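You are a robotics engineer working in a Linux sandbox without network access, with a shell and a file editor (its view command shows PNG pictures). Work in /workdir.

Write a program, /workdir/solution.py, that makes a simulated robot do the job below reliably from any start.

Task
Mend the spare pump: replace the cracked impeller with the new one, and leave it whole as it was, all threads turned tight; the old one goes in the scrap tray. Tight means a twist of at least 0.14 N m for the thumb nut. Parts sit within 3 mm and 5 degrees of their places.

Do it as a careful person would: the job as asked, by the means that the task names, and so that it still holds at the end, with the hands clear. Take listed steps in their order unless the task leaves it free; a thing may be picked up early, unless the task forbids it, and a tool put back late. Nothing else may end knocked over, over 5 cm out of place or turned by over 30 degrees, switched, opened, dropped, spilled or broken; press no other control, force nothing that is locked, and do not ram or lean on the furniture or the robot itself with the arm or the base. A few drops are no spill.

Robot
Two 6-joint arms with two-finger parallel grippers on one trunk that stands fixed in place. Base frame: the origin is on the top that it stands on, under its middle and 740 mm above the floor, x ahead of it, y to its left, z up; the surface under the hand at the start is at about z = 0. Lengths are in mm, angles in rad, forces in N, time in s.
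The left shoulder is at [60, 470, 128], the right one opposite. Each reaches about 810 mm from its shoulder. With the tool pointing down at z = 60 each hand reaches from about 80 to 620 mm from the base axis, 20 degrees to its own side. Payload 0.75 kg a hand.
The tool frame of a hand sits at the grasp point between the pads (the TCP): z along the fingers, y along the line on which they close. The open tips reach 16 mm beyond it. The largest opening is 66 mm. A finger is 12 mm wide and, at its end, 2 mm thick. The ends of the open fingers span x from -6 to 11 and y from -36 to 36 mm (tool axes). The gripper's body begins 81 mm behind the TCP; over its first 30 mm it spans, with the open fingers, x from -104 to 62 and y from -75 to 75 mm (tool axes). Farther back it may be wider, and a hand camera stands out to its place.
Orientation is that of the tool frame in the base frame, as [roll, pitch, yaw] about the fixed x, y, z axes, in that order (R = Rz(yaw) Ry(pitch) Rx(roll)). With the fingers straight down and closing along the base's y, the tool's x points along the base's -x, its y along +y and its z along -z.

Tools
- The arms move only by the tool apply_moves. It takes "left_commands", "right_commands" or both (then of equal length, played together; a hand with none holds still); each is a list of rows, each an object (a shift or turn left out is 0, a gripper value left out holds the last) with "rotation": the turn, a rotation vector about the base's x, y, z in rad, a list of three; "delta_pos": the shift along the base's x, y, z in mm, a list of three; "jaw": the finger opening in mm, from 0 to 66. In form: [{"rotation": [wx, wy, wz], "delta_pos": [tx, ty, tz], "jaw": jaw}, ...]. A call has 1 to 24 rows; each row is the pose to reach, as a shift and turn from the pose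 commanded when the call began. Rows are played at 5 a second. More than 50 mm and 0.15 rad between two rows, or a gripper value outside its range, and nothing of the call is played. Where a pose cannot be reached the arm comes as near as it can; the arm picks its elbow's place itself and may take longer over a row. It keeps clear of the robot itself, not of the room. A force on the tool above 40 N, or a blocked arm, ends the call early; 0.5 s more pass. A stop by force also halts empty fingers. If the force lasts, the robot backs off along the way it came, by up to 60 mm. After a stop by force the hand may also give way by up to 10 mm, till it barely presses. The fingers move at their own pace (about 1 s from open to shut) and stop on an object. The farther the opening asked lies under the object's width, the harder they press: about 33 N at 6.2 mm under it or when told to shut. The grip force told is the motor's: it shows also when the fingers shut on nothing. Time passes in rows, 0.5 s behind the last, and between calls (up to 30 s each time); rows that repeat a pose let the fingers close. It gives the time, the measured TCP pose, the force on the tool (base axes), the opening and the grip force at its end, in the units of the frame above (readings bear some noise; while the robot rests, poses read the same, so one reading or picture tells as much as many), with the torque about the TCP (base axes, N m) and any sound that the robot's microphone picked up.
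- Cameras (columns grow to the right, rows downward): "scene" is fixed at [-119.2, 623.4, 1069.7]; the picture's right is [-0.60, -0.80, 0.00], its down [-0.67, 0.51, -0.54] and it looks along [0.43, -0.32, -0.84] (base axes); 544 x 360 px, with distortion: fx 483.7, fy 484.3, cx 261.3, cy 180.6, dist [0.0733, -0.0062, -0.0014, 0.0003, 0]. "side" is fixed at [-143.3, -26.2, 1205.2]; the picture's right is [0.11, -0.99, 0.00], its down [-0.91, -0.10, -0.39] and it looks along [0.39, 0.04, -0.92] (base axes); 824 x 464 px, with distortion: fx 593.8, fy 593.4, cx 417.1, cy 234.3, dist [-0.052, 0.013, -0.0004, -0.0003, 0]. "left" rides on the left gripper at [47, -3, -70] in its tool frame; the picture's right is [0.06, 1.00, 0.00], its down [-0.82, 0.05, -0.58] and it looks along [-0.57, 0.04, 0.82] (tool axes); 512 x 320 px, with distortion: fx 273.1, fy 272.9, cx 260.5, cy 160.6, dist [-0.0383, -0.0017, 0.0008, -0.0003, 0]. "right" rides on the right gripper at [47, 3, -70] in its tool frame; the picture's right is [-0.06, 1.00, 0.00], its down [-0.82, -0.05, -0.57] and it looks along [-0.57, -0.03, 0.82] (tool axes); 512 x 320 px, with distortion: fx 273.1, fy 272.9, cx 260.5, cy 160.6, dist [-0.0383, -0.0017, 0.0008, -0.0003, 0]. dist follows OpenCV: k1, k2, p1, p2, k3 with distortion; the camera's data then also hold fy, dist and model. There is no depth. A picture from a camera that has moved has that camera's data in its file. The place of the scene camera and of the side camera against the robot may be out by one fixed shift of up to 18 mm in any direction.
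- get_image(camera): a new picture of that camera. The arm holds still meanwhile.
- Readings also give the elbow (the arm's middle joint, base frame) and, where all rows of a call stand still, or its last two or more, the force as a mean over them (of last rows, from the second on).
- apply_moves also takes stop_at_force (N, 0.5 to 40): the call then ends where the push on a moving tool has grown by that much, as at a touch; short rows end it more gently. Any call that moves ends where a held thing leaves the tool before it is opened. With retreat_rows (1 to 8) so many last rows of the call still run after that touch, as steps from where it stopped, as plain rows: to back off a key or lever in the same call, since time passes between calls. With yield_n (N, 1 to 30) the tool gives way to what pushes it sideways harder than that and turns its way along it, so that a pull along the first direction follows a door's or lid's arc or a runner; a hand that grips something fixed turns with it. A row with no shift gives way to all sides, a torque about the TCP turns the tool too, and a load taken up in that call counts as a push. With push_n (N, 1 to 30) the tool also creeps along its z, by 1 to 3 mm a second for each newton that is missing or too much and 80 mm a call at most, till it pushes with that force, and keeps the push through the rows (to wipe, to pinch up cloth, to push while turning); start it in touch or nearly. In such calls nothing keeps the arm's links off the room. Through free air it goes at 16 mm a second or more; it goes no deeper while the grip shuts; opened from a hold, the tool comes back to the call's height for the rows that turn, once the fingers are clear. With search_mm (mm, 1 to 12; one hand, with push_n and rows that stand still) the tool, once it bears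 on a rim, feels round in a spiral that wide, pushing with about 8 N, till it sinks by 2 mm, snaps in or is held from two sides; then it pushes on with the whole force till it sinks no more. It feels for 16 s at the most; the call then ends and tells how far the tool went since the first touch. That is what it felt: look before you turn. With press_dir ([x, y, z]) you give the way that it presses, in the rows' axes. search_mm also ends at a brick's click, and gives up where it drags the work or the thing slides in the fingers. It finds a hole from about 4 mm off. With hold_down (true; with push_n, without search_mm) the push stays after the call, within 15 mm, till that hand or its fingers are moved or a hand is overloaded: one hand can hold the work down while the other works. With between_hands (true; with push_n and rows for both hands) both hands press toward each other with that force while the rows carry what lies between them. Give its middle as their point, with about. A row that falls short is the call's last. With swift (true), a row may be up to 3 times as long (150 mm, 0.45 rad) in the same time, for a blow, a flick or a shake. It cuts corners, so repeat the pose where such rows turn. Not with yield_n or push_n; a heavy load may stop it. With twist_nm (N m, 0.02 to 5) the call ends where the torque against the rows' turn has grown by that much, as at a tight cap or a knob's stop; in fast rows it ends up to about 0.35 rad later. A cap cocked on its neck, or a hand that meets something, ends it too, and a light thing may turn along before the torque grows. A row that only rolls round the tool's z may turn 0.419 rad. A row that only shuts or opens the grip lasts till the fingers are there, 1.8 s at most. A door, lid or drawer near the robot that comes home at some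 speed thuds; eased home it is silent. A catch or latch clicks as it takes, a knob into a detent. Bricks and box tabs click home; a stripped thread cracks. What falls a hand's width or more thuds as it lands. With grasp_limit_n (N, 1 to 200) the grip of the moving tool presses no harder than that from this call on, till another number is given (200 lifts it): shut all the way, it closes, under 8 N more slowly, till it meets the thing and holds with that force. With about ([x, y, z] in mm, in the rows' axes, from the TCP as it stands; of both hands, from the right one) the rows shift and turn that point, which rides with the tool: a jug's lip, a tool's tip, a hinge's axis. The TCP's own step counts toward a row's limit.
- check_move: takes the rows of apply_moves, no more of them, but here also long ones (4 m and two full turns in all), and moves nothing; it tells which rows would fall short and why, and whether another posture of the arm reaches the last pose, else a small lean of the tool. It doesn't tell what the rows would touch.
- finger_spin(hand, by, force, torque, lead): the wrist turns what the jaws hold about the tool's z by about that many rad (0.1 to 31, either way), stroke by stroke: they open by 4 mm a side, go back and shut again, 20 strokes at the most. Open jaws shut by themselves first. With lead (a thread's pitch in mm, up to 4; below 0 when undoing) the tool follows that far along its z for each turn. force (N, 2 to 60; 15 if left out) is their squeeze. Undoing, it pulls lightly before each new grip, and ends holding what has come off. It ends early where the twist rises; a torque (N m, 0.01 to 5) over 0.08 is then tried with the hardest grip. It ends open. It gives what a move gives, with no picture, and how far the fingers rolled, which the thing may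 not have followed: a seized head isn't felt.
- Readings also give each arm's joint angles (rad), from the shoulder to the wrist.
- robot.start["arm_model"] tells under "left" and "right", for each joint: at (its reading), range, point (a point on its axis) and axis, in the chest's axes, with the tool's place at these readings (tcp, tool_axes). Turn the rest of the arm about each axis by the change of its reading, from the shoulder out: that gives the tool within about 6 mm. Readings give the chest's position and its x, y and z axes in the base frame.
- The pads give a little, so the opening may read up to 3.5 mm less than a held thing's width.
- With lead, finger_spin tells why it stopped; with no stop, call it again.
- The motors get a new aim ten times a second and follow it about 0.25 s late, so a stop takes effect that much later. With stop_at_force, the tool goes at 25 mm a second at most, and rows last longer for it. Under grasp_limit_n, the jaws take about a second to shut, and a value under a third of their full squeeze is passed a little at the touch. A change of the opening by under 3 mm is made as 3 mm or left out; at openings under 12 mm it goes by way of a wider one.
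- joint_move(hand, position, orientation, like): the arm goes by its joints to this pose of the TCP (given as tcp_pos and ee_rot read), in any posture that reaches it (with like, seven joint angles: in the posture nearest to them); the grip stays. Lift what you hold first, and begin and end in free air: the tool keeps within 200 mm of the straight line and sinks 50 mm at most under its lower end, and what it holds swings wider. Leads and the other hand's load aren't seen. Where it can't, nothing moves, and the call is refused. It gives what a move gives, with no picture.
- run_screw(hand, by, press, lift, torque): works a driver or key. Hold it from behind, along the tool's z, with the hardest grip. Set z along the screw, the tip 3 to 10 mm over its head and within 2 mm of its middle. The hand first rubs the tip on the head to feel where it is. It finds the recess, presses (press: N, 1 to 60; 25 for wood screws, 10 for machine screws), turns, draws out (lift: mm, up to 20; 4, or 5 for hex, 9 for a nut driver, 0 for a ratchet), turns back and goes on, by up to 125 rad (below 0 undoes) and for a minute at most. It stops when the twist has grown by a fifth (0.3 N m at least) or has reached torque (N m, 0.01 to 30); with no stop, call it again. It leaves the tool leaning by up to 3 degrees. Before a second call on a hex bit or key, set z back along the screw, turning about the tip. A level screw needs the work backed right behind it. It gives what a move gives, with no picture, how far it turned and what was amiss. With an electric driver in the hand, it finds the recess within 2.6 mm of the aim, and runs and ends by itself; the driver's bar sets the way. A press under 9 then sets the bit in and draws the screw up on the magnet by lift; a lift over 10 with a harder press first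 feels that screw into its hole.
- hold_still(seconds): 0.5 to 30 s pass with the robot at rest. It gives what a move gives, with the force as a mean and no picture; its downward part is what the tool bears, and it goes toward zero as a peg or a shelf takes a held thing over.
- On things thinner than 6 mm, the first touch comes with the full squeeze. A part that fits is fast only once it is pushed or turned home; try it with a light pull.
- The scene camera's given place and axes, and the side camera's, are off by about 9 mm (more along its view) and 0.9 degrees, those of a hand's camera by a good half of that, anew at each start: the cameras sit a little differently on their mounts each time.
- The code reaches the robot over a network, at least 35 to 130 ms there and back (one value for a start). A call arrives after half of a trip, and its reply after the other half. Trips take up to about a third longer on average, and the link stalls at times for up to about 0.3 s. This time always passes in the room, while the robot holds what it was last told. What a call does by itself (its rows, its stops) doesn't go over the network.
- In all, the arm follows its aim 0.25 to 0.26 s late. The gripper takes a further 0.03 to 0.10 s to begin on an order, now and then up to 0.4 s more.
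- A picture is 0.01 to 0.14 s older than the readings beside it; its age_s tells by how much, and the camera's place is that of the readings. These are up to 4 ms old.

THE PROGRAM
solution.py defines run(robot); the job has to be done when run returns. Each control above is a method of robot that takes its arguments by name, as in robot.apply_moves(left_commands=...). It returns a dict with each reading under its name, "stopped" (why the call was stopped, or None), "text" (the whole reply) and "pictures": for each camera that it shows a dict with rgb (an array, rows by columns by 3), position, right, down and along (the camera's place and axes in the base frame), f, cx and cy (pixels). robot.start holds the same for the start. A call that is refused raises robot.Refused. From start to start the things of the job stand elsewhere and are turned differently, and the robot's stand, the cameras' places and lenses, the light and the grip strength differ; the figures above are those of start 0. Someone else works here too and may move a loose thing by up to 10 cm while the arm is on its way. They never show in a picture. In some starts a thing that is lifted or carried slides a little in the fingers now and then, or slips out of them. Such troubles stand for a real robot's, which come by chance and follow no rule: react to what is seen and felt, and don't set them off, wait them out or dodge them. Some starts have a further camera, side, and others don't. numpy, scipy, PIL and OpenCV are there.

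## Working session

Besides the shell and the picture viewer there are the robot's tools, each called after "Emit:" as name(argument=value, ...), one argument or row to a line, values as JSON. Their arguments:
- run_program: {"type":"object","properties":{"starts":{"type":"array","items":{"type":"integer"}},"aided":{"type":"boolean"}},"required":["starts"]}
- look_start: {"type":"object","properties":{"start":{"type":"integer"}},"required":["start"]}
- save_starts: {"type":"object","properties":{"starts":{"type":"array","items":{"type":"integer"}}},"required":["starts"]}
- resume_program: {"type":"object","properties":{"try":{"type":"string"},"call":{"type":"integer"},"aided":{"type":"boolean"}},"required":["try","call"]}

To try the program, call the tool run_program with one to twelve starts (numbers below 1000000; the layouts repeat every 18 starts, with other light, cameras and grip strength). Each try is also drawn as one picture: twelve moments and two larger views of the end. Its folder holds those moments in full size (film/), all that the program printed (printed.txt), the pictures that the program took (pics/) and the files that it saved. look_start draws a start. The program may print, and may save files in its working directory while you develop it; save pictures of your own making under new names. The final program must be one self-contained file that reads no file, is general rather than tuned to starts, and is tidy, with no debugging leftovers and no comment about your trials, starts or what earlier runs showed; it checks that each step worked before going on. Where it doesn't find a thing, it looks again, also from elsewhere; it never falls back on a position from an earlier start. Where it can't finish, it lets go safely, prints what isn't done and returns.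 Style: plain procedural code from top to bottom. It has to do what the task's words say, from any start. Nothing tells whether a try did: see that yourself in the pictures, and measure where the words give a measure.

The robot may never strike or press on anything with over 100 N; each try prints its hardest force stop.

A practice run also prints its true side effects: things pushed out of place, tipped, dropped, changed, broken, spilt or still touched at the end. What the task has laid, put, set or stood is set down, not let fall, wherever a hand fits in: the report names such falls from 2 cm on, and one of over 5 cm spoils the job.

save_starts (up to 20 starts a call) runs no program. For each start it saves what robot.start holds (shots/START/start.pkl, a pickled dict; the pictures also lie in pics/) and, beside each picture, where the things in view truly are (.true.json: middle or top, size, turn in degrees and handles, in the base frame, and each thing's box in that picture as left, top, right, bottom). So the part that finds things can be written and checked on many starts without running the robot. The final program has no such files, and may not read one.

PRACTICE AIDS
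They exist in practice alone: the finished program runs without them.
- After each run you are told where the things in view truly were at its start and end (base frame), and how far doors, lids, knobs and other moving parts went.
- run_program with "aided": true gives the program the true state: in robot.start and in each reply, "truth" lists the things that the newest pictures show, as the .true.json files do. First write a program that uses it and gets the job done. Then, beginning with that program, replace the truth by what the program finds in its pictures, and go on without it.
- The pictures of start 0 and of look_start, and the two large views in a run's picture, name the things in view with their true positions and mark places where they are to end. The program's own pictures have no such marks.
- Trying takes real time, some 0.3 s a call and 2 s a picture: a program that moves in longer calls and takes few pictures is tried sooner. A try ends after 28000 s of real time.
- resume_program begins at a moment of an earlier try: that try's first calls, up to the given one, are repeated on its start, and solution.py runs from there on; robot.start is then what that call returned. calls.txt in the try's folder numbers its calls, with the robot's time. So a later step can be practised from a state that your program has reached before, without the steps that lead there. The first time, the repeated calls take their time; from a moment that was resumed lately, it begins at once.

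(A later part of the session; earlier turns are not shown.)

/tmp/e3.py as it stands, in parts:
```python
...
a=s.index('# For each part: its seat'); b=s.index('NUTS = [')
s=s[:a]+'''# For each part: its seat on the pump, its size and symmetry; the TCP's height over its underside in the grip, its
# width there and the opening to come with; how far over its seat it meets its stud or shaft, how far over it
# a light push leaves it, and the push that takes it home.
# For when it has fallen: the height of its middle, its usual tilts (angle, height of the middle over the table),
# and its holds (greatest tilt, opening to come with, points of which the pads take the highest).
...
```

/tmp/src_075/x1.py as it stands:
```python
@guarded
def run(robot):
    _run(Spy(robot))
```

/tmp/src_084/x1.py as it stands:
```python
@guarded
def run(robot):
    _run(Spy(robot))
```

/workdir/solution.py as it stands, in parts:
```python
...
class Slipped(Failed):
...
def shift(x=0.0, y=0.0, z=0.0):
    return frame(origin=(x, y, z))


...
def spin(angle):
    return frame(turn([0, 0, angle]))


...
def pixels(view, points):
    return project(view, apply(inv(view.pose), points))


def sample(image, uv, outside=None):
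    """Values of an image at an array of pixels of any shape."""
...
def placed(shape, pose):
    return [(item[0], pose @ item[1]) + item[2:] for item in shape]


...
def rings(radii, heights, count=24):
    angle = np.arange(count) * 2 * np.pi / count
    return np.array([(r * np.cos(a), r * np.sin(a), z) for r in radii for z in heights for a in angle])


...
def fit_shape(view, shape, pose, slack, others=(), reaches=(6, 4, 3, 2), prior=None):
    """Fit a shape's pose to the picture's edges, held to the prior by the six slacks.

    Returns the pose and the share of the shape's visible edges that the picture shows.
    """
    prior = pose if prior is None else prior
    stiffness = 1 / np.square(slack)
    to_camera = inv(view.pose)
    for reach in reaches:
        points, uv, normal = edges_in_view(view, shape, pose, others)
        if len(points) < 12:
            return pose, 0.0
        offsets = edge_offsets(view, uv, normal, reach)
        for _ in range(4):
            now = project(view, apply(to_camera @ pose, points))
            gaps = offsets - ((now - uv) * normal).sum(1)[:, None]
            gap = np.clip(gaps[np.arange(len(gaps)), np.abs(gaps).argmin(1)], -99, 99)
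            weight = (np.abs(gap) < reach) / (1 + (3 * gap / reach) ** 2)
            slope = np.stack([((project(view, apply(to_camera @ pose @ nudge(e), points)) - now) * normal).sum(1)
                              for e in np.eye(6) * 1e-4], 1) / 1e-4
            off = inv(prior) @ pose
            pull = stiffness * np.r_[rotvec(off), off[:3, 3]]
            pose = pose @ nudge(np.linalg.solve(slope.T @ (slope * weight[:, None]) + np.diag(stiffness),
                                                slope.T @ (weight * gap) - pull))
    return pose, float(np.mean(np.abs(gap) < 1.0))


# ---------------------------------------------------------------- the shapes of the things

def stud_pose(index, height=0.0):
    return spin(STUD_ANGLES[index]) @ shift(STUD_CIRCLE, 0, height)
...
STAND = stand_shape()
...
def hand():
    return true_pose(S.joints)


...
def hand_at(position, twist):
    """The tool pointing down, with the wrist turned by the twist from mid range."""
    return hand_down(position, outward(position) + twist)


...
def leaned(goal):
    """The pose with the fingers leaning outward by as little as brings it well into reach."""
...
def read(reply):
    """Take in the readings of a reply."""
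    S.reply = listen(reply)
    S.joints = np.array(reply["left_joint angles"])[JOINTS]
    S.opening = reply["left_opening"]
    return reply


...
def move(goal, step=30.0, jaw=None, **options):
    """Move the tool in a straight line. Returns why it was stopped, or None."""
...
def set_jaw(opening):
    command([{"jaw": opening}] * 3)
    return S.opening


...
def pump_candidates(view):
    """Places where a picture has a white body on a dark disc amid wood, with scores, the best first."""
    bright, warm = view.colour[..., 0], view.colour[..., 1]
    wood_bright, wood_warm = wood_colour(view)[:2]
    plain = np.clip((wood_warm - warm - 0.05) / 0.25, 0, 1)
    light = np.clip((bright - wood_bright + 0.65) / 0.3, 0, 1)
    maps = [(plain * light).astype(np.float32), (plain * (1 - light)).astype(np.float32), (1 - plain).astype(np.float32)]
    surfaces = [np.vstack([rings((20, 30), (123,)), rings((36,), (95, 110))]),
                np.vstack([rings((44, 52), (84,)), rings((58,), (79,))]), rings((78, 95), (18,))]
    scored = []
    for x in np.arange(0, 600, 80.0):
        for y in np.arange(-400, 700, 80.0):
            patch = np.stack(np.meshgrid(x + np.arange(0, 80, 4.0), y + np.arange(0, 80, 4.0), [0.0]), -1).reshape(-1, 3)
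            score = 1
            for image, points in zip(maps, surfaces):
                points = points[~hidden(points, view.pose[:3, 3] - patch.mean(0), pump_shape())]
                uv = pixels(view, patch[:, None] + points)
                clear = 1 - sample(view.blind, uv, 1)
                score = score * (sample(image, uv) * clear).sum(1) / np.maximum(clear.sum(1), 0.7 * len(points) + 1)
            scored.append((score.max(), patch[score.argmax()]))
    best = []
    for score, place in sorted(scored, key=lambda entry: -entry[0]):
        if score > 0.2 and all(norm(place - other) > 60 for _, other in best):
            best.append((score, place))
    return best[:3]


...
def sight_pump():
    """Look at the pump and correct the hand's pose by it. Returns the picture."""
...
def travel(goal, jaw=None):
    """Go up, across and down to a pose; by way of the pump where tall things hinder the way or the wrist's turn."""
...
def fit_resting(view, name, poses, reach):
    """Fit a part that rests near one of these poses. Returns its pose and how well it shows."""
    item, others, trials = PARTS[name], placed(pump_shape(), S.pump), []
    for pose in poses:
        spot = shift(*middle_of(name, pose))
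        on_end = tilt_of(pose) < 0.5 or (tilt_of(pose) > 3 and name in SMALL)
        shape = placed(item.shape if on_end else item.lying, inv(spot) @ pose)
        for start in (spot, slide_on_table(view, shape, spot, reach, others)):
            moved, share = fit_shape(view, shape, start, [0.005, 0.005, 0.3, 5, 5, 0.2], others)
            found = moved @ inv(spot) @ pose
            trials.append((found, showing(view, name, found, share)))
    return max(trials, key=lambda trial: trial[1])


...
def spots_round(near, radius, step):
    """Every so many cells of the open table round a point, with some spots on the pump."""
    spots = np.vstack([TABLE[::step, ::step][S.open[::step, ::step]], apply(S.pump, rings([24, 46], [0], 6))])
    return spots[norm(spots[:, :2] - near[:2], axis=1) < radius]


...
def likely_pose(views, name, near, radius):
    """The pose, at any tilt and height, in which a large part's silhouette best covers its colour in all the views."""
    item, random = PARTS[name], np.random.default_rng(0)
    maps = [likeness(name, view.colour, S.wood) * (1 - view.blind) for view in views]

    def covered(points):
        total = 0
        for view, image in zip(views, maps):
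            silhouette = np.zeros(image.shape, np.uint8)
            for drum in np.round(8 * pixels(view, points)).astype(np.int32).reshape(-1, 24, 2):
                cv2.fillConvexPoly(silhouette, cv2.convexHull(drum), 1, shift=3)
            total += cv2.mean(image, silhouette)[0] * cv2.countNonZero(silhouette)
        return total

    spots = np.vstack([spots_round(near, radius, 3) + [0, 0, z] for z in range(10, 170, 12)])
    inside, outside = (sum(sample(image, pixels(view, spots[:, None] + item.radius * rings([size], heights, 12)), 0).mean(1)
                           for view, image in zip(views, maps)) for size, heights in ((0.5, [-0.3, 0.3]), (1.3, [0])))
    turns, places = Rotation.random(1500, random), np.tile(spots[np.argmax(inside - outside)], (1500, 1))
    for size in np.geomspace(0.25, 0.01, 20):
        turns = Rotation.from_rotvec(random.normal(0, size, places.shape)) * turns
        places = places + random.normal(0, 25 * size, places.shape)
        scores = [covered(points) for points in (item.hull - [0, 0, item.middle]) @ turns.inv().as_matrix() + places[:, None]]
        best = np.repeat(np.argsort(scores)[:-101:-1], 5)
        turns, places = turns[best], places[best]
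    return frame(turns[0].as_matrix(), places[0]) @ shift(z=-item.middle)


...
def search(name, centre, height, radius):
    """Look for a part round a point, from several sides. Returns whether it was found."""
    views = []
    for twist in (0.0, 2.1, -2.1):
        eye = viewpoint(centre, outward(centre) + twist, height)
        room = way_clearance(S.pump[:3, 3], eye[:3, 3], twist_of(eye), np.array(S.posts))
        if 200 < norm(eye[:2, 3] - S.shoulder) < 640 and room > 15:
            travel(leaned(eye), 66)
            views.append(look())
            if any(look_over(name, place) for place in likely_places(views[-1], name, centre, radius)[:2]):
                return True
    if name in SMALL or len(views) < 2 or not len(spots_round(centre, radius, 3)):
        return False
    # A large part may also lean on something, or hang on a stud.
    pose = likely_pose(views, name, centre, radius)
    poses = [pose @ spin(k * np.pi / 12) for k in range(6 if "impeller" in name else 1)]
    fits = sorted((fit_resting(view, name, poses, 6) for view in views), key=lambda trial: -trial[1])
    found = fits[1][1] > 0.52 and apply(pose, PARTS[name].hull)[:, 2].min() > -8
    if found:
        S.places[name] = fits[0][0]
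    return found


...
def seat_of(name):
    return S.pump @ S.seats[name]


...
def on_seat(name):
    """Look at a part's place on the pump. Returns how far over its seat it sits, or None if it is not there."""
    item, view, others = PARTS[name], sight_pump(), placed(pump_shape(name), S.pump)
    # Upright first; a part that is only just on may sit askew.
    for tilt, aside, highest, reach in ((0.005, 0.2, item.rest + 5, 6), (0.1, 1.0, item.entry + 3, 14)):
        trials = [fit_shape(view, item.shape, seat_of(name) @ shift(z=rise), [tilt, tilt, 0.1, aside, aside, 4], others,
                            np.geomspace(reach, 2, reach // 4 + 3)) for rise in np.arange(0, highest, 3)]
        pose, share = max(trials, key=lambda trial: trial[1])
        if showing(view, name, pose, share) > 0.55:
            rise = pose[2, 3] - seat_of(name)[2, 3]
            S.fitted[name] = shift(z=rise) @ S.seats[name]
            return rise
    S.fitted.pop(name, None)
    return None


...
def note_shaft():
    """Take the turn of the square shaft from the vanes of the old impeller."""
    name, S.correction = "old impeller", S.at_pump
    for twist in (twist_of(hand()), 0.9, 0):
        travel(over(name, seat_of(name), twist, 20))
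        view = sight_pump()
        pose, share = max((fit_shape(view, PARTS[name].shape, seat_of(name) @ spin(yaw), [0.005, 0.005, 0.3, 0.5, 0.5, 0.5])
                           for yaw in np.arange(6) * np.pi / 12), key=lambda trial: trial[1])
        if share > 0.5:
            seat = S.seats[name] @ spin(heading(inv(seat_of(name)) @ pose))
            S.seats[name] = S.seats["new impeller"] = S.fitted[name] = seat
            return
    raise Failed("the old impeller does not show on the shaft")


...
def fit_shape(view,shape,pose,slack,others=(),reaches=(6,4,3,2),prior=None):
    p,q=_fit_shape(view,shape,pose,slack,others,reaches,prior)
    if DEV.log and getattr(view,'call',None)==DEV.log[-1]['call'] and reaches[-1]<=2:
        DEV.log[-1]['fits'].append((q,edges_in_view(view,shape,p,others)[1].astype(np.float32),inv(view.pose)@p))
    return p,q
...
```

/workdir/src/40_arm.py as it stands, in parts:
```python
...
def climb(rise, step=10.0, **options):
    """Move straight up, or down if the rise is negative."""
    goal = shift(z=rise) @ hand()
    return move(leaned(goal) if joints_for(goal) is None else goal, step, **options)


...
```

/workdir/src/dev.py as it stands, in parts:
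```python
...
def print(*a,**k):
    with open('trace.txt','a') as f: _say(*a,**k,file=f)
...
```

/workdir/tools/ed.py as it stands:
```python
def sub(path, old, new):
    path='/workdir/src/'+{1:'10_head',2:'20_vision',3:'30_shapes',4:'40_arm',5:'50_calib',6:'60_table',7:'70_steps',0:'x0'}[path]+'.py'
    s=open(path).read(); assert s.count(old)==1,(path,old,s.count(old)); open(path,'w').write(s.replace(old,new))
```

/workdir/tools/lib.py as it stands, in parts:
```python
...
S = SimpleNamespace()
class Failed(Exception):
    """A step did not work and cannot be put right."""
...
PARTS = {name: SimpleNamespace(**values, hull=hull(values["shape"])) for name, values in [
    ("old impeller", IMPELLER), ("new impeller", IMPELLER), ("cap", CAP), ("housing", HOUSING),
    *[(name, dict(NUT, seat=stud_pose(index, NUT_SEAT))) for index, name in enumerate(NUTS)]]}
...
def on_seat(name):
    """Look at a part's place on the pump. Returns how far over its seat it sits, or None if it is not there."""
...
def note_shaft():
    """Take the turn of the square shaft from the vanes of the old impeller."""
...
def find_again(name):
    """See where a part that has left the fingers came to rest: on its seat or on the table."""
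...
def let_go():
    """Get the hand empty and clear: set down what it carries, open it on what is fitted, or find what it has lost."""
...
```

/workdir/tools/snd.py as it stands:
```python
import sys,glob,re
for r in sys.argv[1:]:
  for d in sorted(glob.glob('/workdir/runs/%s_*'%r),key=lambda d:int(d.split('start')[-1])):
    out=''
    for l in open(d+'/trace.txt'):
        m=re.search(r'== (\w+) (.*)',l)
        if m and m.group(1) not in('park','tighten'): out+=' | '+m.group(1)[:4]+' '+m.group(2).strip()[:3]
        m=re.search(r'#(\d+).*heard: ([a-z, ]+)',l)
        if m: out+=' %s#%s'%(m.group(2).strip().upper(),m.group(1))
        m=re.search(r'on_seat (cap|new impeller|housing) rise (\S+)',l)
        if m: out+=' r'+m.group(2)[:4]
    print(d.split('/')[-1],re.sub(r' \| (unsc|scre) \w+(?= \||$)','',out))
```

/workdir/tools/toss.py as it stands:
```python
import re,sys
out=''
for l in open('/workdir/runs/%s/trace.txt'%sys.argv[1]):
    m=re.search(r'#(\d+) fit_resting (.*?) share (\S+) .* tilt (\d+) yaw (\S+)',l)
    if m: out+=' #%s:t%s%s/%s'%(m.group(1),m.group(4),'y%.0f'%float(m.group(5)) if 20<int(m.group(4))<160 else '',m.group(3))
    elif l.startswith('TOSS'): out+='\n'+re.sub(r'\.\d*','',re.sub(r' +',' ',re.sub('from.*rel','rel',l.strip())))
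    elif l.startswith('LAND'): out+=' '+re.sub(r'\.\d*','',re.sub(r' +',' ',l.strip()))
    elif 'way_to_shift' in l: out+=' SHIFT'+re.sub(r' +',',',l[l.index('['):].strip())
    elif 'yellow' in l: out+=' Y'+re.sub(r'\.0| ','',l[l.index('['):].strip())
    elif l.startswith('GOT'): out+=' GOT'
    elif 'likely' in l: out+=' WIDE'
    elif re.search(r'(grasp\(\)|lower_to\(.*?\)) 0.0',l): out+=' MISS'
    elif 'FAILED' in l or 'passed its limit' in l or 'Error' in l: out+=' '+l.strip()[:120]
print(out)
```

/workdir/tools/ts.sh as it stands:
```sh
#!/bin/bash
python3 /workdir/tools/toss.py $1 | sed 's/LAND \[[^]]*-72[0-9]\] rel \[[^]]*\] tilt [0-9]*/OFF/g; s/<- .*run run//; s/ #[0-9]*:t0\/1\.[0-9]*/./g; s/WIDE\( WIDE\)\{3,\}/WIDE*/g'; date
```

```bash
cd /workdir/tools && python3 - <<'E'
from ed import sub
# the shaft's turn is taken once, from the old impeller as it was fitted
sub(5,'''    S.seats = {name: item.seat for name, item in PARTS.items()}
    S.places, S.tray, S.idle, S.width, S.snapped = {}, None, [], 0, False
    S.fitted = {name: seat for name, seat in S.seats.items() if name != "new impeller"}
''','''    S.seats = {name: item.seat for name, item in PARTS.items() if name != "new impeller"}
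    S.fitted, S.places, S.tray, S.idle, S.width, S.snapped = dict(S.seats), {}, None, [], 0, False
''')
sub(7,'''    if name == "old impeller":
        note_shaft()
''','''    if name == "old impeller" and "new impeller" not in S.seats:
        note_shaft()
''')
sub(7,'''    rise = on_seat(name)
    if rise is None or rise > 2:
        raise Failed(f"the {name} is tight but not down on the housing")
    return True
''','''    rise = on_seat(name)
    if rise is None:
        find_again(name)
    elif rise > 2:
        raise Failed(f"the {name} is tight but not down on the housing")
    return rise is not None
''')
sub(7,'''    except (Failed, robot.Refused) as trouble:
        print(f"Stopped: {trouble}.")
        try:
            let_go()
            climb(40, stop_at_force=20)
        except (Failed, robot.Refused) as trouble:
''','''    except Exception as trouble:
        print(f"Stopped: {trouble}.")
        try:
            let_go()
            climb(40, stop_at_force=20)
        except Exception as trouble:
''')
E
cd /workdir; grep -l "Refused\|refused" runs/0[4-9]*/trace.txt | head; cat src/[0-9]*.py | awk 'length>120 {print length": "$0}'; cat src/x5.py; cat tools/mk5.sh; python3 -c "import pyflakes" 2>&1
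```

```text
runs/040_start4/trace.txt
runs/047_start13/trace.txt
123:     return STAND + [item for name, pose in S.fitted.items() if name != without for item in placed(PARTS[name].shape, pose)]
121:     maps = [(plain * light).astype(np.float32), (plain * (1 - light)).astype(np.float32), (1 - plain).astype(np.float32)]
121:             patch = np.stack(np.meshgrid(x + np.arange(0, 80, 4.0), y + np.arange(0, 80, 4.0), [0.0]), -1).reshape(-1, 3)
124:     """Map the table before the leaflet and the wall, its bare wood, and the tall things as posts (x, y, radius, height)."""
124:     inside, outside = (sum(sample(image, pixels(view, spots[:, None] + item.radius * rings([size], heights, 12)), 0).mean(1)
126:         scores = [covered(points) for points in (item.hull - [0, 0, item.middle]) @ turns.inv().as_matrix() + places[:, None]]
122:     """Look at a place from close above, with all of the part in view. Returns whether it is there, and notes its pose."""
121:             ways.append((room + 60 * (room > 8) - 2 * abs(twist), room, twist, part * slant, part * other, part * other))
124:         pose, share = max((fit_shape(view, PARTS[name].shape, seat_of(name) @ spin(yaw), [0.005, 0.005, 0.3, 0.5, 0.5, 0.5])
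122:     """Take a part off its seat, or off wherever on the pump it has fallen, and set it down. Returns whether it is off."""
@guarded
def run(robot):
    restore(robot,CK)
    DEV.verbose=False; name='old impeller'
    rng=np.random.default_rng(SEED); S.correction=frame()
    for k in range(ROUNDS):
        try:
            pull_off(name) if name in S.fitted else fetch(name)
            S.correction=frame()
            f=min(1,rng.uniform(0.5,1.5)); p=S.pump[:3,3]*(1-f)+apply(S.tray,[-15,0,0])*f; p[2]=198 if f<1 else rng.uniform(90,198)
            travel(leaned(hand_at(p,0.5)))
            at=(hand()@S.grip)[:3,3]; S.held=None
            move(leaned(shift(*rng.normal(size=3)*[5,5,0])@hand_at(p,0.5)),3,jaw=30); S.held=name
            print('TOSS',k,name,'from',at,'rel',apply(inv(S.pump),at))
            S.robot.hold_still(seconds=2.0); seen={}
            for cam in ('scene','left'):
                S.robot.get_image(camera=cam)
                for t in DEV.truth:
                    if 'cracked' in t['name']: seen[tuple(t['centre'])]=t.get('tilt')
            for c,tl in seen.items(): print('LAND',np.round(c),'rel',np.round(apply(inv(S.pump),c)),'tilt',tl)
            find_again(name)
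            see_through(scrap,name); print('GOT')
        except Failed as e:
            print('drop',name,e); break
#!/bin/bash
( echo "CK='/workdir/runs/$1/ck_$2.pkl'; SEED=$3; ROUNDS=$4"; cat /workdir/src/x5.py ) > /tmp/x.py; /workdir/build.sh /tmp/x.py
Traceback (most recent call last):
  File "<string>", line 1, in <module>
    import pyflakes
ModuleNotFoundError: No module named 'pyflakes'
```

```bash
cd /workdir/tools && python3 - <<'E'
from ed import sub
sub(3,'''    return STAND + [item for name, pose in S.fitted.items() if name != without for item in placed(PARTS[name].shape, pose)]
''','''    parts = [placed(PARTS[name].shape, pose) for name, pose in S.fitted.items() if name != without]
    return sum(parts, STAND)
''')
sub(5,'''    maps = [(plain * light).astype(np.float32), (plain * (1 - light)).astype(np.float32), (1 - plain).astype(np.float32)]
''','''    maps = np.array([plain * light, plain * (1 - light), 1 - plain], np.float32)
''')
sub(5,'''    scored = []
    for x in np.arange(0, 600, 80.0):
        for y in np.arange(-400, 700, 80.0):
            patch = np.stack(np.meshgrid(x + np.arange(0, 80, 4.0), y + np.arange(0, 80, 4.0), [0.0]), -1).reshape(-1, 3)
            score = 1
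''','''    scored, tile = [], np.mgrid[0:80:4.0, 0:80:4.0, 0:1].reshape(3, -1).T
    for x in np.arange(0, 600, 80.0):
        for y in np.arange(-400, 700, 80.0):
            patch, score = tile + [x, y, 0], 1
''')
sub(6,'''    """Map the table before the leaflet and the wall, its bare wood, and the tall things as posts (x, y, radius, height)."""
''','''    """Map the open part of the table and its bare wood, and note the tall things as posts (x, y, radius, height)."""
''')
sub(7,'''    spots = np.vstack([spots_round(near, radius, 3) + [0, 0, z] for z in range(10, 170, 12)])
    inside, outside = (sum(sample(image, pixels(view, spots[:, None] + item.radius * rings([size], heights, 12)), 0).mean(1)
                           for view, image in zip(views, maps)) for size, heights in ((0.5, [-0.3, 0.3]), (1.3, [0])))
    turns, places = Rotation.random(1500, random), np.tile(spots[np.argmax(inside - outside)], (1500, 1))
    for size in np.geomspace(0.25, 0.01, 20):
        turns = Rotation.from_rotvec(random.normal(0, size, places.shape)) * turns
        places = places + random.normal(0, 25 * size, places.shape)
        scores = [covered(points) for points in (item.hull - [0, 0, item.middle]) @ turns.inv().as_matrix() + places[:, None]]
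        best = np.repeat(np.argsort(scores)[:-101:-1], 5)
''','''    def colour_round(spots, size, heights):
        points = spots[:, None] + item.radius * rings([size], heights, 12)
        return sum(sample(image, pixels(view, points), 0).mean(1) for view, image in zip(views, maps))

    spots = np.vstack([spots_round(near, radius, 3) + [0, 0, z] for z in range(10, 170, 12)])
    spot = spots[np.argmax(colour_round(spots, 0.5, [-0.3, 0.3]) - colour_round(spots, 1.3, [0]))]
    # Try many poses there, keep the best, and vary them by less and less.
    turns, places = Rotation.random(1500, random), np.tile(spot, (1500, 1))
    for size in np.geomspace(0.25, 0.01, 20):
        turns = Rotation.from_rotvec(random.normal(0, size, places.shape)) * turns
        places = places + random.normal(0, 25 * size, places.shape)
        hulls = (item.hull - [0, 0, item.middle]) @ turns.inv().as_matrix() + places[:, None]
        best = np.repeat(np.argsort([covered(points) for points in hulls])[:-101:-1], 5)
''')
sub(7,'''    """Look at a place from close above, with all of the part in view. Returns whether it is there, and notes its pose."""
''','''    """Look at a place from close above. Returns whether the part is there, and notes its pose."""
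''')
sub(7,'''            ways.append((room + 60 * (room > 8) - 2 * abs(twist), room, twist, part * slant, part * other, part * other))
''','''            worth = room + 60 * (room > 8) - 2 * abs(twist)
            ways.append((worth, room, twist, part * slant, part * other, part * other))
''')
sub(7,'''        view = sight_pump()
        pose, share = max((fit_shape(view, PARTS[name].shape, seat_of(name) @ spin(yaw), [0.005, 0.005, 0.3, 0.5, 0.5, 0.5])
                           for yaw in np.arange(6) * np.pi / 12), key=lambda trial: trial[1])
''','''        view, slack = sight_pump(), [0.005, 0.005, 0.3, 0.5, 0.5, 0.5]
        pose, share = best_of(fit_shape(view, PARTS[name].shape, seat_of(name) @ spin(yaw), slack)
                              for yaw in np.arange(6) * np.pi / 12)
''')
sub(7,'''    return max(trials, key=lambda trial: trial[1])
''','''    return best_of(trials)
''')
sub(7,'''        trials = [fit_shape(view, item.shape, seat_of(name) @ shift(z=rise), [tilt, tilt, 0.1, aside, aside, 4], others,
                            np.geomspace(reach, 2, reach // 4 + 3)) for rise in np.arange(0, highest, 3)]
        pose, share = max(trials, key=lambda trial: trial[1])
''','''        slack, reaches = [tilt, tilt, 0.1, aside, aside, 4], np.geomspace(reach, 2, reach // 4 + 3)
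        pose, share = best_of(fit_shape(view, item.shape, seat_of(name) @ shift(z=rise), slack, others, reaches)
                              for rise in np.arange(0, highest, 3))
''')
sub(2,'''    return pose, float(np.mean(np.abs(gap) < 1.0))
''','''    return pose, float(np.mean(np.abs(gap) < 1.0))


def best_of(fits):
    return max(fits, key=lambda fit: fit[1])
''')
sub(7,'''    """Take a part off its seat, or off wherever on the pump it has fallen, and set it down. Returns whether it is off."""
''','''    """Take a part off its seat, or from where it fell on the pump, and set it down. Returns whether it is off."""
''')
sub(7,'''    """Look for a part round a point, from several sides. Returns whether it was found."""''','''    """Look for a part round a point, from several sides. Returns whether it was found, and notes its pose."""''')
E
cd /workdir; sed -i "s/    rng=np.random.default_rng(SEED); S.correction=frame()\$/    rng=np.random.default_rng(SEED); S.correction=frame(); S.seats.pop('new impeller')/" src/x5.py
python3 - <<'E'
s=open('/workdir/src/x5.py').read()
s=s.replace("""            travel(leaned(hand_at(p,0.5)))
""","""            if k==0: p=hand()[:3,3]; move(hand(),3,jaw=None)
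            else: travel(leaned(hand_at(p,0.5)))
""").replace("""            move(leaned(shift(*rng.normal(size=3)*[5,5,0])@hand_at(p,0.5)),3,jaw=30); S.held=name
""","""            move(leaned(shift(*rng.normal(size=3)*[5,5,0])@hand_at(p,0.5)),3,jaw=30) if k else set_jaw(30); S.held=name
""")
open('/workdir/src/x5.py','w').write(s)
E
./build.sh; python3 - <<'E'
import ast,re
src=open('/workdir/solution.py').read(); t=ast.parse(src)
names=[n.name for n in t.body if isinstance(n,(ast.FunctionDef,ast.ClassDef))]+[x.id for n in t.body if isinstance(n,ast.Assign) for x in n.targets if isinstance(x,ast.Name)]
for n in names:
    if len(re.findall(r'\b%s\b'%n,src))<2: print('unused',n)
for f in ast.walk(t):
    if isinstance(f,ast.FunctionDef):
        st={x.id for x in ast.walk(f) if isinstance(x,ast.Name) and isinstance(x.ctx,ast.Store)}|{a.arg for a in f.args.args}
        ld={x.id for x in ast.walk(f) if isinstance(x,ast.Name) and isinstance(x.ctx,ast.Load)}
        if st-ld-{'_'}: print(f.name,st-ld-{'_'})
print({a for a in re.findall(r'S\.(\w+)',src) if len(re.findall(r'S\.%s\b'%a,src))<2})
print([f.name for f in t.body if isinstance(f,ast.FunctionDef) and not ast.get_docstring(f)])
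print(max(map(len,src.split('\n'))),src.count('\n'))
E
tools/mk5.sh 060_start42 292 3 4
```

```text
unused STUD_TOP
{'items'}
['frame', 'shift', 'turn', 'spin', 'rotvec', 'nudge', 'apply', 'heading', 'wrap', 'hand_yaw', 'pixels', 'placed', 'solids', 'rings', 'best_of', 'stud_pose', 'stand_shape', 'housing_shape', 'nut_shape', 'cap_shape', 'impeller_shape', 'difference', 'hand', 'twist_of', 'joints_at', 'has_slipped', 'set_jaw', 'held_shape', 'aim_view', 'wood_colour', 'make_finger_view', 'blue_patches', 'release', 'tilt_of', 'in_tray', 'seat_of', 'twist_felt', 'run']
120 1891
```

Emit:
resume_program(
  try="060_start42",
  call=292,
  aided=true,
)

```text
start 42: the program ran to its end; ended at 713 s after 155 calls; force stops 0; side effects: wp worn was dropped, not set down; picture: runs/093_start42/film.png
truly, at the start (base frame, mm): new impeller middle [318.0, 285.0, 11.0], turned -131.0 degrees; pump housing middle [195.0, 100.0, 117.0], turned -90.0 degrees; thumb nut middle [248.0, 100.0, 132.0], turned -90.0 degrees; thumb nut middle [180.0, 144.0, 132.0], turned -90.0 degrees; thumb nut middle [180.0, 56.0, 132.0], turned -90.0 degrees; scrap top [185.0, -120.0, 4.0], turned -90.0 degrees; leaflet middle [508.0, 426.0, 133.0], turned -87.0 degrees
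truly, at the end (base frame, mm): new impeller middle [318.0, 285.0, 11.0], turned -131.0 degrees; pump housing middle [389.0, 98.0, 34.0], turned -69.0 degrees; shaft cap middle [320.0, 196.0, 6.0], turned -117.0 degrees; thumb nut middle [201.0, 231.0, 8.0], turned 162.0 degrees; thumb nut middle [68.0, 126.0, 8.0], turned 60.0 degrees; thumb nut middle [129.0, 237.0, 8.0], turned -165.0 degrees; cracked impeller middle [164.0, -156.0, 18.0], turned 119.0 degrees; scrap top [185.0, -121.0, 4.0], turned -90.0 degrees; scrap tray middle [185.0, -121.0, 14.0], turned -90.0 degrees
```

```bash
cd /workdir && tools/ts.sh 093_start42 | cut -c1-400; grep -E "on_seat|Error|FAILED" runs/093_start42/trace.txt | cut -c1-160
```

```text
TOSS 0 old impeller rel [ -2 1 127] LAND [198 99 114] rel [ -6 -4 114] tilt 12. GOT #371:t0/0.99 #378:t0/0.95
TOSS 1 old impeller rel [ -10 -175 161] LAND [ 164 -156 18] rel [ -42 -259 18] tilt 138 #402:t0/0.00 Y[[152,-160],[104,-92],[208,120],[360,60],[336,108],[60,116]] WIDE #419:t137y119/0.65 #427:t137y120/0.66 SHIFT[-99.,1.29,0.,0.,-0.63] #427 FAILED there is no room to grip the old impeller <- see_through scrap fetch put_right #437:t137y119/0.66 SHIFT[-99.,1.28,0.,0.,-0.63] #437 FAILED there is no ro
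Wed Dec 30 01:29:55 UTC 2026
   #320 on_seat old impeller rise 18.589707664435863 shares [0.82 0.44 0.44 0.42 0.45 0.46 0.45 0.54 0.55 0.35 0.38 0.99 0.99 0.99 0.99 0.73 0.73 0.73 0.74 0.74
   #427 FAILED there is no room to grip the old impeller <- see_through scrap fetch put_right
   #437 FAILED there is no room to grip the old impeller <- see_through scrap fetch put_right
   #447 FAILED there is no room to grip the old impeller <- see_through scrap fetch put_right
```

```bash
cd /workdir && sed -i '/^STUD_TOP = /d' src/10_head.py && ./build.sh src/x1.py && cp -r src /tmp/src_094
```

```text
(no output)
```

Emit:
run_program(
  starts=[66,67,68,69,70,71,72,73,74,75,76,77],
)

```text
start 66: the program ran to its end; ended at 1317 s after 847 calls; force stops 0; side effects: none; picture: runs/094_start66/film.png
truly, at the start (base frame, mm): new impeller middle [155.0, 324.0, 11.0], turned 166.0 degrees; pump housing middle [145.0, 150.0, 117.0], turned -90.0 degrees; thumb nut middle [198.0, 150.0, 132.0], turned -90.0 degrees; thumb nut middle [130.0, 194.0, 132.0], turned -90.0 degrees; thumb nut middle [130.0, 106.0, 132.0], turned -90.0 degrees; scrap top [135.0, -70.0, 4.0], turned -90.0 degrees; leaflet middle [418.0, 410.0, 133.0], turned -81.0 degrees
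truly, at the end (base frame, mm): new impeller middle [150.0, 150.0, 96.0], turned -180.0 degrees; pump housing middle [146.0, 150.0, 117.0], turned -90.0 degrees; shaft cap middle [150.0, 150.0, 114.0], turned -120.0 degrees; thumb nut middle [198.0, 150.0, 132.0], turned -149.0 degrees; thumb nut middle [130.0, 194.0, 132.0], turned 130.0 degrees; thumb nut middle [130.0, 106.0, 132.0], turned -160.0 degrees; cracked impeller middle [131.0, -54.0, 15.0], turned -95.0 degrees; scrap top [135.0, -70.0, 4.0], turned -90.0 degrees; leaflet middle [418.0, 410.0, 133.0], turned -81.0 degrees

start 67: the program ran to its end; ended at 1335 s after 884 calls; force stops 0; side effects: none; picture: runs/094_start67/film.png
truly, at the start (base frame, mm): new impeller middle [10.0, 244.0, 11.0], turned 152.0 degrees; pump housing middle [145.0, 150.0, 117.0], turned -90.0 degrees; thumb nut middle [198.0, 150.0, 132.0], turned -90.0 degrees; thumb nut middle [130.0, 194.0, 132.0], turned -90.0 degrees; thumb nut middle [130.0, 106.0, 132.0], turned -90.0 degrees; scrap top [135.0, -70.0, 4.0], turned -90.0 degrees; leaflet middle [387.0, 385.0, 133.0], turned -77.0 degrees
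truly, at the end (base frame, mm): new impeller middle [150.0, 150.0, 96.0], turned 180.0 degrees; pump housing middle [145.0, 151.0, 117.0], turned -90.0 degrees; shaft cap middle [150.0, 150.0, 114.0], turned -92.0 degrees; thumb nut middle [198.0, 150.0, 132.0], turned -139.0 degrees; thumb nut middle [130.0, 194.0, 132.0], turned 118.0 degrees; thumb nut middle [130.0, 106.0, 132.0], turned 115.0 degrees; cracked impeller middle [132.0, -46.0, 15.0], turned -68.0 degrees; scrap top [135.0, -70.0, 4.0], turned -90.0 degrees; leaflet middle [387.0, 385.0, 133.0], turned -77.0 degrees

start 68: the program ran to its end; ended at 1350 s after 872 calls; force stops 0; side effects: none; picture: runs/094_start68/film.png
truly, at the start (base frame, mm): new impeller middle [305.0, 16.0, 11.0], turned -29.0 degrees; pump housing middle [145.0, 50.0, 117.0], turned -90.0 degrees; thumb nut middle [198.0, 50.0, 132.0], turned -90.0 degrees; thumb nut middle [130.0, 94.0, 132.0], turned -90.0 degrees; thumb nut middle [130.0, 6.0, 132.0], turned -90.0 degrees; scrap top [135.0, -170.0, 4.0], turned -90.0 degrees; scrap tray middle [135.0, -170.0, 14.0], turned -90.0 degrees; leaflet middle [390.0, 364.0, 133.0], turned -96.0 degrees
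truly, at the end (base frame, mm): new impeller middle [150.0, 50.0, 96.0], turned 0.0 degrees; pump housing middle [146.0, 49.0, 117.0], turned -89.0 degrees; thumb nut middle [198.0, 50.0, 132.0], turned -168.0 degrees; thumb nut middle [130.0, 94.0, 132.0], turned 102.0 degrees; thumb nut middle [130.0, 6.0, 132.0], turned -165.0 degrees; cracked impeller middle [130.0, -162.0, 15.0], turned -70.0 degrees; scrap top [135.0, -170.0, 4.0], turned -90.0 degrees; leaflet middle [390.0, 364.0, 133.0], turned -96.0 degrees

start 69: the program ran to its end; ended at 1291 s after 863 calls; force stops 0; side effects: none; picture: runs/094_start69/film.png
truly, at the start (base frame, mm): new impeller middle [181.0, 302.0, 11.0], turned -145.0 degrees; pump housing middle [145.0, 150.0, 117.0], turned -90.0 degrees; thumb nut middle [198.0, 150.0, 132.0], turned -90.0 degrees; thumb nut middle [130.0, 194.0, 132.0], turned -90.0 degrees; thumb nut middle [130.0, 106.0, 132.0], turned -90.0 degrees; scrap top [135.0, -70.0, 4.0], turned -90.0 degrees; leaflet middle [417.0, 418.0, 133.0], turned -93.0 degrees
truly, at the end (base frame, mm): new impeller middle [150.0, 150.0, 96.0], turned 180.0 degrees; pump housing middle [145.0, 151.0, 117.0], turned -90.0 degrees; shaft cap middle [150.0, 150.0, 114.0], turned -94.0 degrees; thumb nut middle [198.0, 150.0, 132.0], turned -154.0 degrees; thumb nut middle [130.0, 194.0, 132.0], turned 43.0 degrees; thumb nut middle [130.0, 106.0, 132.0], turned 13.0 degrees; cracked impeller middle [128.0, -49.0, 15.0], turned -69.0 degrees; scrap top [135.0, -70.0, 4.0], turned -90.0 degrees; leaflet middle [417.0, 418.0, 133.0], turned -93.0 degrees

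start 70: the program ran to its end; ended at 1414 s after 947 calls; force stops 1, the hardest at 42 N; side effects: none; picture: runs/094_start70/film.png
truly, at the start (base frame, mm): new impeller middle [122.0, 274.0, 11.0], turned -85.0 degrees; pump housing middle [145.0, 0.0, 117.0], turned -90.0 degrees; thumb nut middle [198.0, 0.0, 132.0], turned -90.0 degrees; thumb nut middle [130.0, 44.0, 132.0], turned -90.0 degrees; thumb nut middle [130.0, -44.0, 132.0], turned -90.0 degrees; scrap top [135.0, -220.0, 4.0], turned -90.0 degrees; leaflet middle [433.0, 344.0, 133.0], turned -98.0 degrees; scrap tray middle [135.0, -220.0, 14.0], turned -90.0 degrees
truly, at the end (base frame, mm): pump housing middle [145.0, 0.0, 117.0], turned -90.0 degrees; thumb nut middle [198.0, 0.0, 132.0], turned -150.0 degrees; thumb nut middle [130.0, 44.0, 132.0], turned -161.0 degrees; thumb nut middle [130.0, -44.0, 132.0], turned -130.0 degrees; cracked impeller middle [129.0, -206.0, 15.0], turned -73.0 degrees; scrap top [135.0, -220.0, 4.0], turned -90.0 degrees; leaflet middle [433.0, 344.0, 133.0], turned -98.0 degrees; scrap tray middle [135.0, -220.0, 14.0], turned -90.0 degrees

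start 71: the program ran to its end; ended at 1383 s after 878 calls; force stops 0; side effects: none; picture: runs/094_start71/film.png
truly, at the start (base frame, mm): new impeller middle [153.0, 279.0, 11.0], turned -108.0 degrees; pump housing middle [145.0, 150.0, 117.0], turned -90.0 degrees; thumb nut middle [198.0, 150.0, 132.0], turned -90.0 degrees; thumb nut middle [130.0, 194.0, 132.0], turned -90.0 degrees; thumb nut middle [130.0, 106.0, 132.0], turned -90.0 degrees; scrap top [135.0, -70.0, 4.0], turned -90.0 degrees; leaflet middle [385.0, 322.0, 133.0], turned -95.0 degrees
truly, at the end (base frame, mm): new impeller middle [150.0, 150.0, 96.0], turned 180.0 degrees; pump housing middle [145.0, 151.0, 117.0], turned -90.0 degrees; shaft cap middle [150.0, 150.0, 114.0], turned -93.0 degrees; thumb nut middle [198.0, 150.0, 132.0], turned 42.0 degrees; thumb nut middle [130.0, 194.0, 132.0], turned 54.0 degrees; thumb nut middle [130.0, 106.0, 132.0], turned -155.0 degrees; cracked impeller middle [127.0, -46.0, 15.0], turned -69.0 degrees; scrap top [135.0, -70.0, 4.0], turned -90.0 degrees; leaflet middle [385.0, 322.0, 133.0], turned -95.0 degrees

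start 72: the program ran to its end; ended at 1230 s after 821 calls; force stops 0; side effects: none; picture: runs/094_start72/film.png
truly, at the start (base frame, mm): new impeller middle [397.0, 198.0, 11.0], turned -115.0 degrees; pump housing middle [245.0, 200.0, 117.0], turned -90.0 degrees; shaft cap middle [250.0, 200.0, 114.0], turned -90.0 degrees; thumb nut middle [298.0, 200.0, 132.0], turned -90.0 degrees; thumb nut middle [230.0, 244.0, 132.0], turned -90.0 degrees; thumb nut middle [230.0, 156.0, 132.0], turned -90.0 degrees; cracked impeller middle [250.0, 200.0, 96.0], turned -90.0 degrees; scrap top [259.0, 66.0, 4.0], turned 178.0 degrees; scrap tray middle [259.0, 66.0, 14.0], turned 178.0 degrees; leaflet middle [554.0, 503.0, 133.0], turned -94.0 degrees
truly, at the end (base frame, mm): new impeller middle [250.0, 200.0, 96.0], turned -90.0 degrees; pump housing middle [246.0, 200.0, 117.0], turned -89.0 degrees; shaft cap middle [250.0, 200.0, 114.0], turned 144.0 degrees; thumb nut middle [298.0, 200.0, 132.0], turned 34.0 degrees; thumb nut middle [230.0, 244.0, 132.0], turned -62.0 degrees; thumb nut middle [230.0, 156.0, 132.0], turned 40.0 degrees; cracked impeller middle [246.0, 69.0, 15.0], turned -180.0 degrees; scrap top [259.0, 66.0, 4.0], turned 178.0 degrees; leaflet middle [554.0, 503.0, 133.0], turned -94.0 degrees; scrap tray middle [259.0, 66.0, 14.0], turned 178.0 degrees

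start 73: the program ran to its end; ended at 1322 s after 879 calls; force stops 0; side effects: none; picture: runs/094_start73/film.png
truly, at the start (base frame, mm): new impeller middle [278.0, 148.0, 11.0], turned 79.0 degrees; pump housing middle [145.0, 150.0, 117.0], turned -90.0 degrees; thumb nut middle [198.0, 150.0, 132.0], turned -90.0 degrees; thumb nut middle [130.0, 194.0, 132.0], turned -90.0 degrees; thumb nut middle [130.0, 106.0, 132.0], turned -90.0 degrees; scrap top [135.0, -70.0, 4.0], turned -90.0 degrees; leaflet middle [316.0, 569.0, 133.0], turned -93.0 degrees
truly, at the end (base frame, mm): new impeller middle [150.0, 150.0, 96.0], turned 90.0 degrees; pump housing middle [146.0, 150.0, 117.0], turned -90.0 degrees; shaft cap middle [150.0, 150.0, 114.0], turned -89.0 degrees; thumb nut middle [198.0, 150.0, 132.0], turned -144.0 degrees; thumb nut middle [130.0, 194.0, 132.0], turned -159.0 degrees; thumb nut middle [130.0, 106.0, 132.0], turned -177.0 degrees; cracked impeller middle [132.0, -52.0, 15.0], turned -69.0 degrees; scrap top [135.0, -70.0, 4.0], turned -90.0 degrees; leaflet middle [316.0, 569.0, 133.0], turned -93.0 degrees

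start 74: the program ran to its end; ended at 1408 s after 905 calls; force stops 0; side effects: none; picture: runs/094_start74/film.png
truly, at the start (base frame, mm): new impeller middle [66.0, 134.0, 11.0], turned 161.0 degrees; pump housing middle [195.0, 100.0, 117.0], turned -90.0 degrees; thumb nut middle [248.0, 100.0, 132.0], turned -90.0 degrees; thumb nut middle [180.0, 144.0, 132.0], turned -90.0 degrees; thumb nut middle [180.0, 56.0, 132.0], turned -90.0 degrees; scrap top [185.0, -120.0, 4.0], turned -90.0 degrees; leaflet middle [491.0, 420.0, 133.0], turned -94.0 degrees
truly, at the end (base frame, mm): new impeller middle [200.0, 100.0, 96.0], turned 180.0 degrees; pump housing middle [196.0, 100.0, 117.0], turned -90.0 degrees; shaft cap middle [200.0, 100.0, 114.0], turned 35.0 degrees; thumb nut middle [248.0, 100.0, 132.0], turned -142.0 degrees; thumb nut middle [180.0, 144.0, 132.0], turned 98.0 degrees; thumb nut middle [180.0, 56.0, 132.0], turned 109.0 degrees; cracked impeller middle [179.0, -97.0, 15.0], turned -90.0 degrees; scrap top [185.0, -120.0, 4.0], turned -90.0 degrees; leaflet middle [491.0, 420.0, 133.0], turned -94.0 degrees

start 75: the program ran to its end; ended at 1394 s after 905 calls; force stops 0; side effects: none; picture: runs/094_start75/film.png
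truly, at the start (base frame, mm): new impeller middle [369.0, 162.0, 11.0], turned -120.0 degrees; pump housing middle [245.0, 200.0, 117.0], turned -90.0 degrees; thumb nut middle [298.0, 200.0, 132.0], turned -90.0 degrees; thumb nut middle [230.0, 244.0, 132.0], turned -90.0 degrees; thumb nut middle [230.0, 156.0, 132.0], turned -90.0 degrees; scrap top [235.0, -20.0, 4.0], turned -90.0 degrees; leaflet middle [471.0, 595.0, 133.0], turned -92.0 degrees
truly, at the end (base frame, mm): new impeller middle [250.0, 200.0, 96.0], turned -90.0 degrees; pump housing middle [245.0, 199.0, 117.0], turned -90.0 degrees; shaft cap middle [250.0, 200.0, 114.0], turned -64.0 degrees; thumb nut middle [298.0, 200.0, 132.0], turned -166.0 degrees; thumb nut middle [230.0, 244.0, 132.0], turned 20.0 degrees; thumb nut middle [230.0, 156.0, 132.0], turned 113.0 degrees; cracked impeller middle [230.0, -4.0, 15.0], turned -59.0 degrees; scrap top [235.0, -20.0, 4.0], turned -90.0 degrees; leaflet middle [471.0, 595.0, 133.0], turned -92.0 degrees

start 76: the program ran to its end; ended at 1308 s after 838 calls; force stops 0; side effects: none; picture: runs/094_start76/film.png
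truly, at the start (base frame, mm): new impeller middle [284.0, 312.0, 11.0], turned 168.0 degrees; pump housing middle [245.0, 150.0, 117.0], turned -90.0 degrees; thumb nut middle [298.0, 150.0, 132.0], turned -90.0 degrees; thumb nut middle [230.0, 194.0, 132.0], turned -90.0 degrees; thumb nut middle [230.0, 106.0, 132.0], turned -90.0 degrees; scrap top [235.0, -70.0, 4.0], turned -90.0 degrees; leaflet middle [548.0, 417.0, 133.0], turned -88.0 degrees
truly, at the end (base frame, mm): new impeller middle [250.0, 150.0, 96.0], turned 180.0 degrees; pump housing middle [246.0, 150.0, 117.0], turned -90.0 degrees; shaft cap middle [250.0, 150.0, 114.0], turned 117.0 degrees; thumb nut middle [298.0, 150.0, 132.0], turned -148.0 degrees; thumb nut middle [230.0, 194.0, 132.0], turned -71.0 degrees; thumb nut middle [230.0, 106.0, 132.0], turned -6.0 degrees; cracked impeller middle [225.0, -49.0, 15.0], turned -85.0 degrees; scrap top [235.0, -70.0, 4.0], turned -90.0 degrees; leaflet middle [548.0, 417.0, 133.0], turned -88.0 degrees

start 77: the program ran to its end; ended at 1326 s after 865 calls; force stops 0; side effects: none; picture: runs/094_start77/film.png
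truly, at the start (base frame, mm): new impeller middle [82.0, 283.0, 11.0], turned -67.0 degrees; pump housing middle [145.0, 150.0, 117.0], turned -90.0 degrees; shaft cap middle [150.0, 150.0, 114.0], turned -90.0 degrees; thumb nut middle [198.0, 150.0, 132.0], turned -90.0 degrees; thumb nut middle [130.0, 194.0, 132.0], turned -90.0 degrees; thumb nut middle [130.0, 106.0, 132.0], turned -90.0 degrees; scrap top [289.0, 147.0, 4.0], turned -80.0 degrees; leaflet middle [392.0, 472.0, 133.0], turned -71.0 degrees; scrap tray middle [289.0, 147.0, 14.0], turned -80.0 degrees
truly, at the end (base frame, mm): new impeller middle [150.0, 150.0, 96.0], turned -89.0 degrees; pump housing middle [145.0, 151.0, 117.0], turned -90.0 degrees; shaft cap middle [150.0, 150.0, 114.0], turned -95.0 degrees; thumb nut middle [198.0, 150.0, 132.0], turned -78.0 degrees; thumb nut middle [130.0, 194.0, 132.0], turned 144.0 degrees; thumb nut middle [130.0, 106.0, 132.0], turned 25.0 degrees; cracked impeller middle [278.0, 161.0, 15.0], turned -68.0 degrees; scrap top [289.0, 147.0, 4.0], turned -80.0 degrees; leaflet middle [392.0, 472.0, 133.0], turned -71.0 degrees; scrap tray middle [289.0, 147.0, 14.0], turned -80.0 degrees
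```

```bash
cd /workdir; for d in runs/094_*; do echo "$d: $(grep -E '^(Done|Not done|Stopped|Could not)' $d/trace.txt | cut -c1-90 | tr '\n' ' ') | slips $(grep -c SLIP $d/trace.txt) failed $(grep -c FAILED $d/trace.txt)"; done; python3 tools/snd.py 094 | cut -c1-250;  python3 tools/sum.py 094 | sed 's/search#[0-9]*\[[^]]*\] /s /g; s/T[0-9]*\[[0-9,]*,\([0-9]*\)\]/T\1/g' | cut -c1-300
```

```text
runs/094_start66: Done: the new impeller is in, the pump is closed and tight, and the old impeller is in the  | slips 0 failed 0
runs/094_start67: Done: the new impeller is in, the pump is closed and tight, and the old impeller is in the  | slips 0 failed 0
runs/094_start68: Done: the new impeller is in, the pump is closed and tight, and the old impeller is in the  | slips 0 failed 0
runs/094_start69: Done: the new impeller is in, the pump is closed and tight, and the old impeller is in the  | slips 0 failed 0
runs/094_start70: Done: the new impeller is in, the pump is closed and tight, and the old impeller is in the  | slips 0 failed 0
runs/094_start71: Done: the new impeller is in, the pump is closed and tight, and the old impeller is in the  | slips 0 failed 0
runs/094_start72: Done: the new impeller is in, the pump is closed and tight, and the old impeller is in the  | slips 0 failed 0
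runs/094_start73: Done: the new impeller is in, the pump is closed and tight, and the old impeller is in the  | slips 0 failed 0
runs/094_start74: Done: the new impeller is in, the pump is closed and tight, and the old impeller is in the  | slips 0 failed 0
runs/094_start75: Done: the new impeller is in, the pump is closed and tight, and the old impeller is in the  | slips 0 failed 0
runs/094_start76: Done: the new impeller is in, the pump is closed and tight, and the old impeller is in the  | slips 0 failed 0
runs/094_start77: Done: the new impeller is in, the pump is closed and tight, and the old impeller is in the  | slips 0 failed 0
094_start66  | pull hou | pull cap POP#251 | scra old | pull old | push new r0.26 | push cap SNAP#414 r-0.0 | push hou r0.25
094_start67  | pull hou | pull cap POP#251 | scra old | pull old | push new r0.21 | push cap SNAP#439 r-0.0 | push hou r0.15
094_start68  | pull hou | pull cap POP#272 | scra old | pull old | push new r0.29 | push cap SNAP#425 r-0.2 | push hou r0.09
094_start69  | pull hou | pull cap POP#262 | scra old | pull old | push new r0.24 | push cap SNAP#432 r-0.1 | push hou r0.08
094_start70  | pull hou | pull cap POP#254 | scra old | pull old | push new r0.04 | push cap SNAP#458 r-0.0 | push hou r0.20
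094_start71  | pull hou | pull cap POP#252 | scra old | pull old | push new r0.29 | push cap SNAP#421 r-0.2 | push hou r0.26
094_start72  | pull hou | pull cap POP#245 | scra old | pull old | push new r0.34 | push cap SNAP#396 r-0.0 | push hou r0.07
094_start73  | pull hou | pull cap POP#247 | scra old | pull old | push new r0.41 | push cap SNAP#415 r-0.1 | push hou r0.10
094_start74  | pull hou | pull cap POP#259 | scra old | pull old | push new r0.16 | push cap SNAP#455 r-0.2 | push hou r0.21
094_start75  | pull hou | pull cap POP#273 | scra old | pull old | push new r0.44 | push cap SNAP#439 r-0.1 | push hou r0.04
094_start76  | pull hou | pull cap POP#239 | scra old | pull old | push new r0.21 | push cap SNAP#420 r0.01 | push hou r0.17
094_start77  | pull hou | pull cap POP#275 | scra old | pull old | push new r0.01 | push cap SNAP#436 r-0.0 | push hou r0.05
094_start66 s r0.3 r-0.0 r0.3 T24 r0.6 s T24 r0.4 s T25 r0.5 DONE
094_start67 WIDE s r0.2 r-0.1 r0.2 s T23 r0.7 T27 r0.7 T27 r0.5 DONE
094_start68 s r0.3 r-0.2 r0.1 T30 r0.1 T25 r-0.1 T3 T27 r-0.0 DONE
094_start69 s r0.2 s r-0.1 r0.1 s T29 r0.4 s T24 r0.5 T28 r0.5 DONE
094_start70 WIDE s FORCE #410 push_on at 42 N r0.0 s r-0.1 r0.2 T23 r0.5 T0 T27 r0.2 T23 T38 r-0.3 DONE
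094_start71 r0.3 r-0.2 r0.3 s T28 r0.6 s T25 r0.4 T27[2,2,-3,4] T23 r0.3 DONE
094_start72 r0.3 r-0.1 r0.1 WIDE s T23 r0.2 T27 r0.2 T24 r0.6 DONE
094_start73 r0.4 r-0.1 r0.1 s T3 T26 r0.5 T25 r0.3 T28 r0.6 DONE
094_start74 s r0.2 WIDE r-0.2 r0.2 s s T24 r0.5 s T27 r0.8 s T23 r0.7 DONE
094_start75 s r0.4 s r-0.1 r0.0 s T2 T30 r0.1 s T22 r0.1 s T24 r0.2 DONE
094_start76 r0.2 WIDE r0.0 r0.2 s T24 r0.5 s T28 r0.2 T29 r0.5 DONE
094_start77 s r0.0 r-0.1 r0.1 T31 r0.4 T24 r0.4 T22 r0.6 DONE
```

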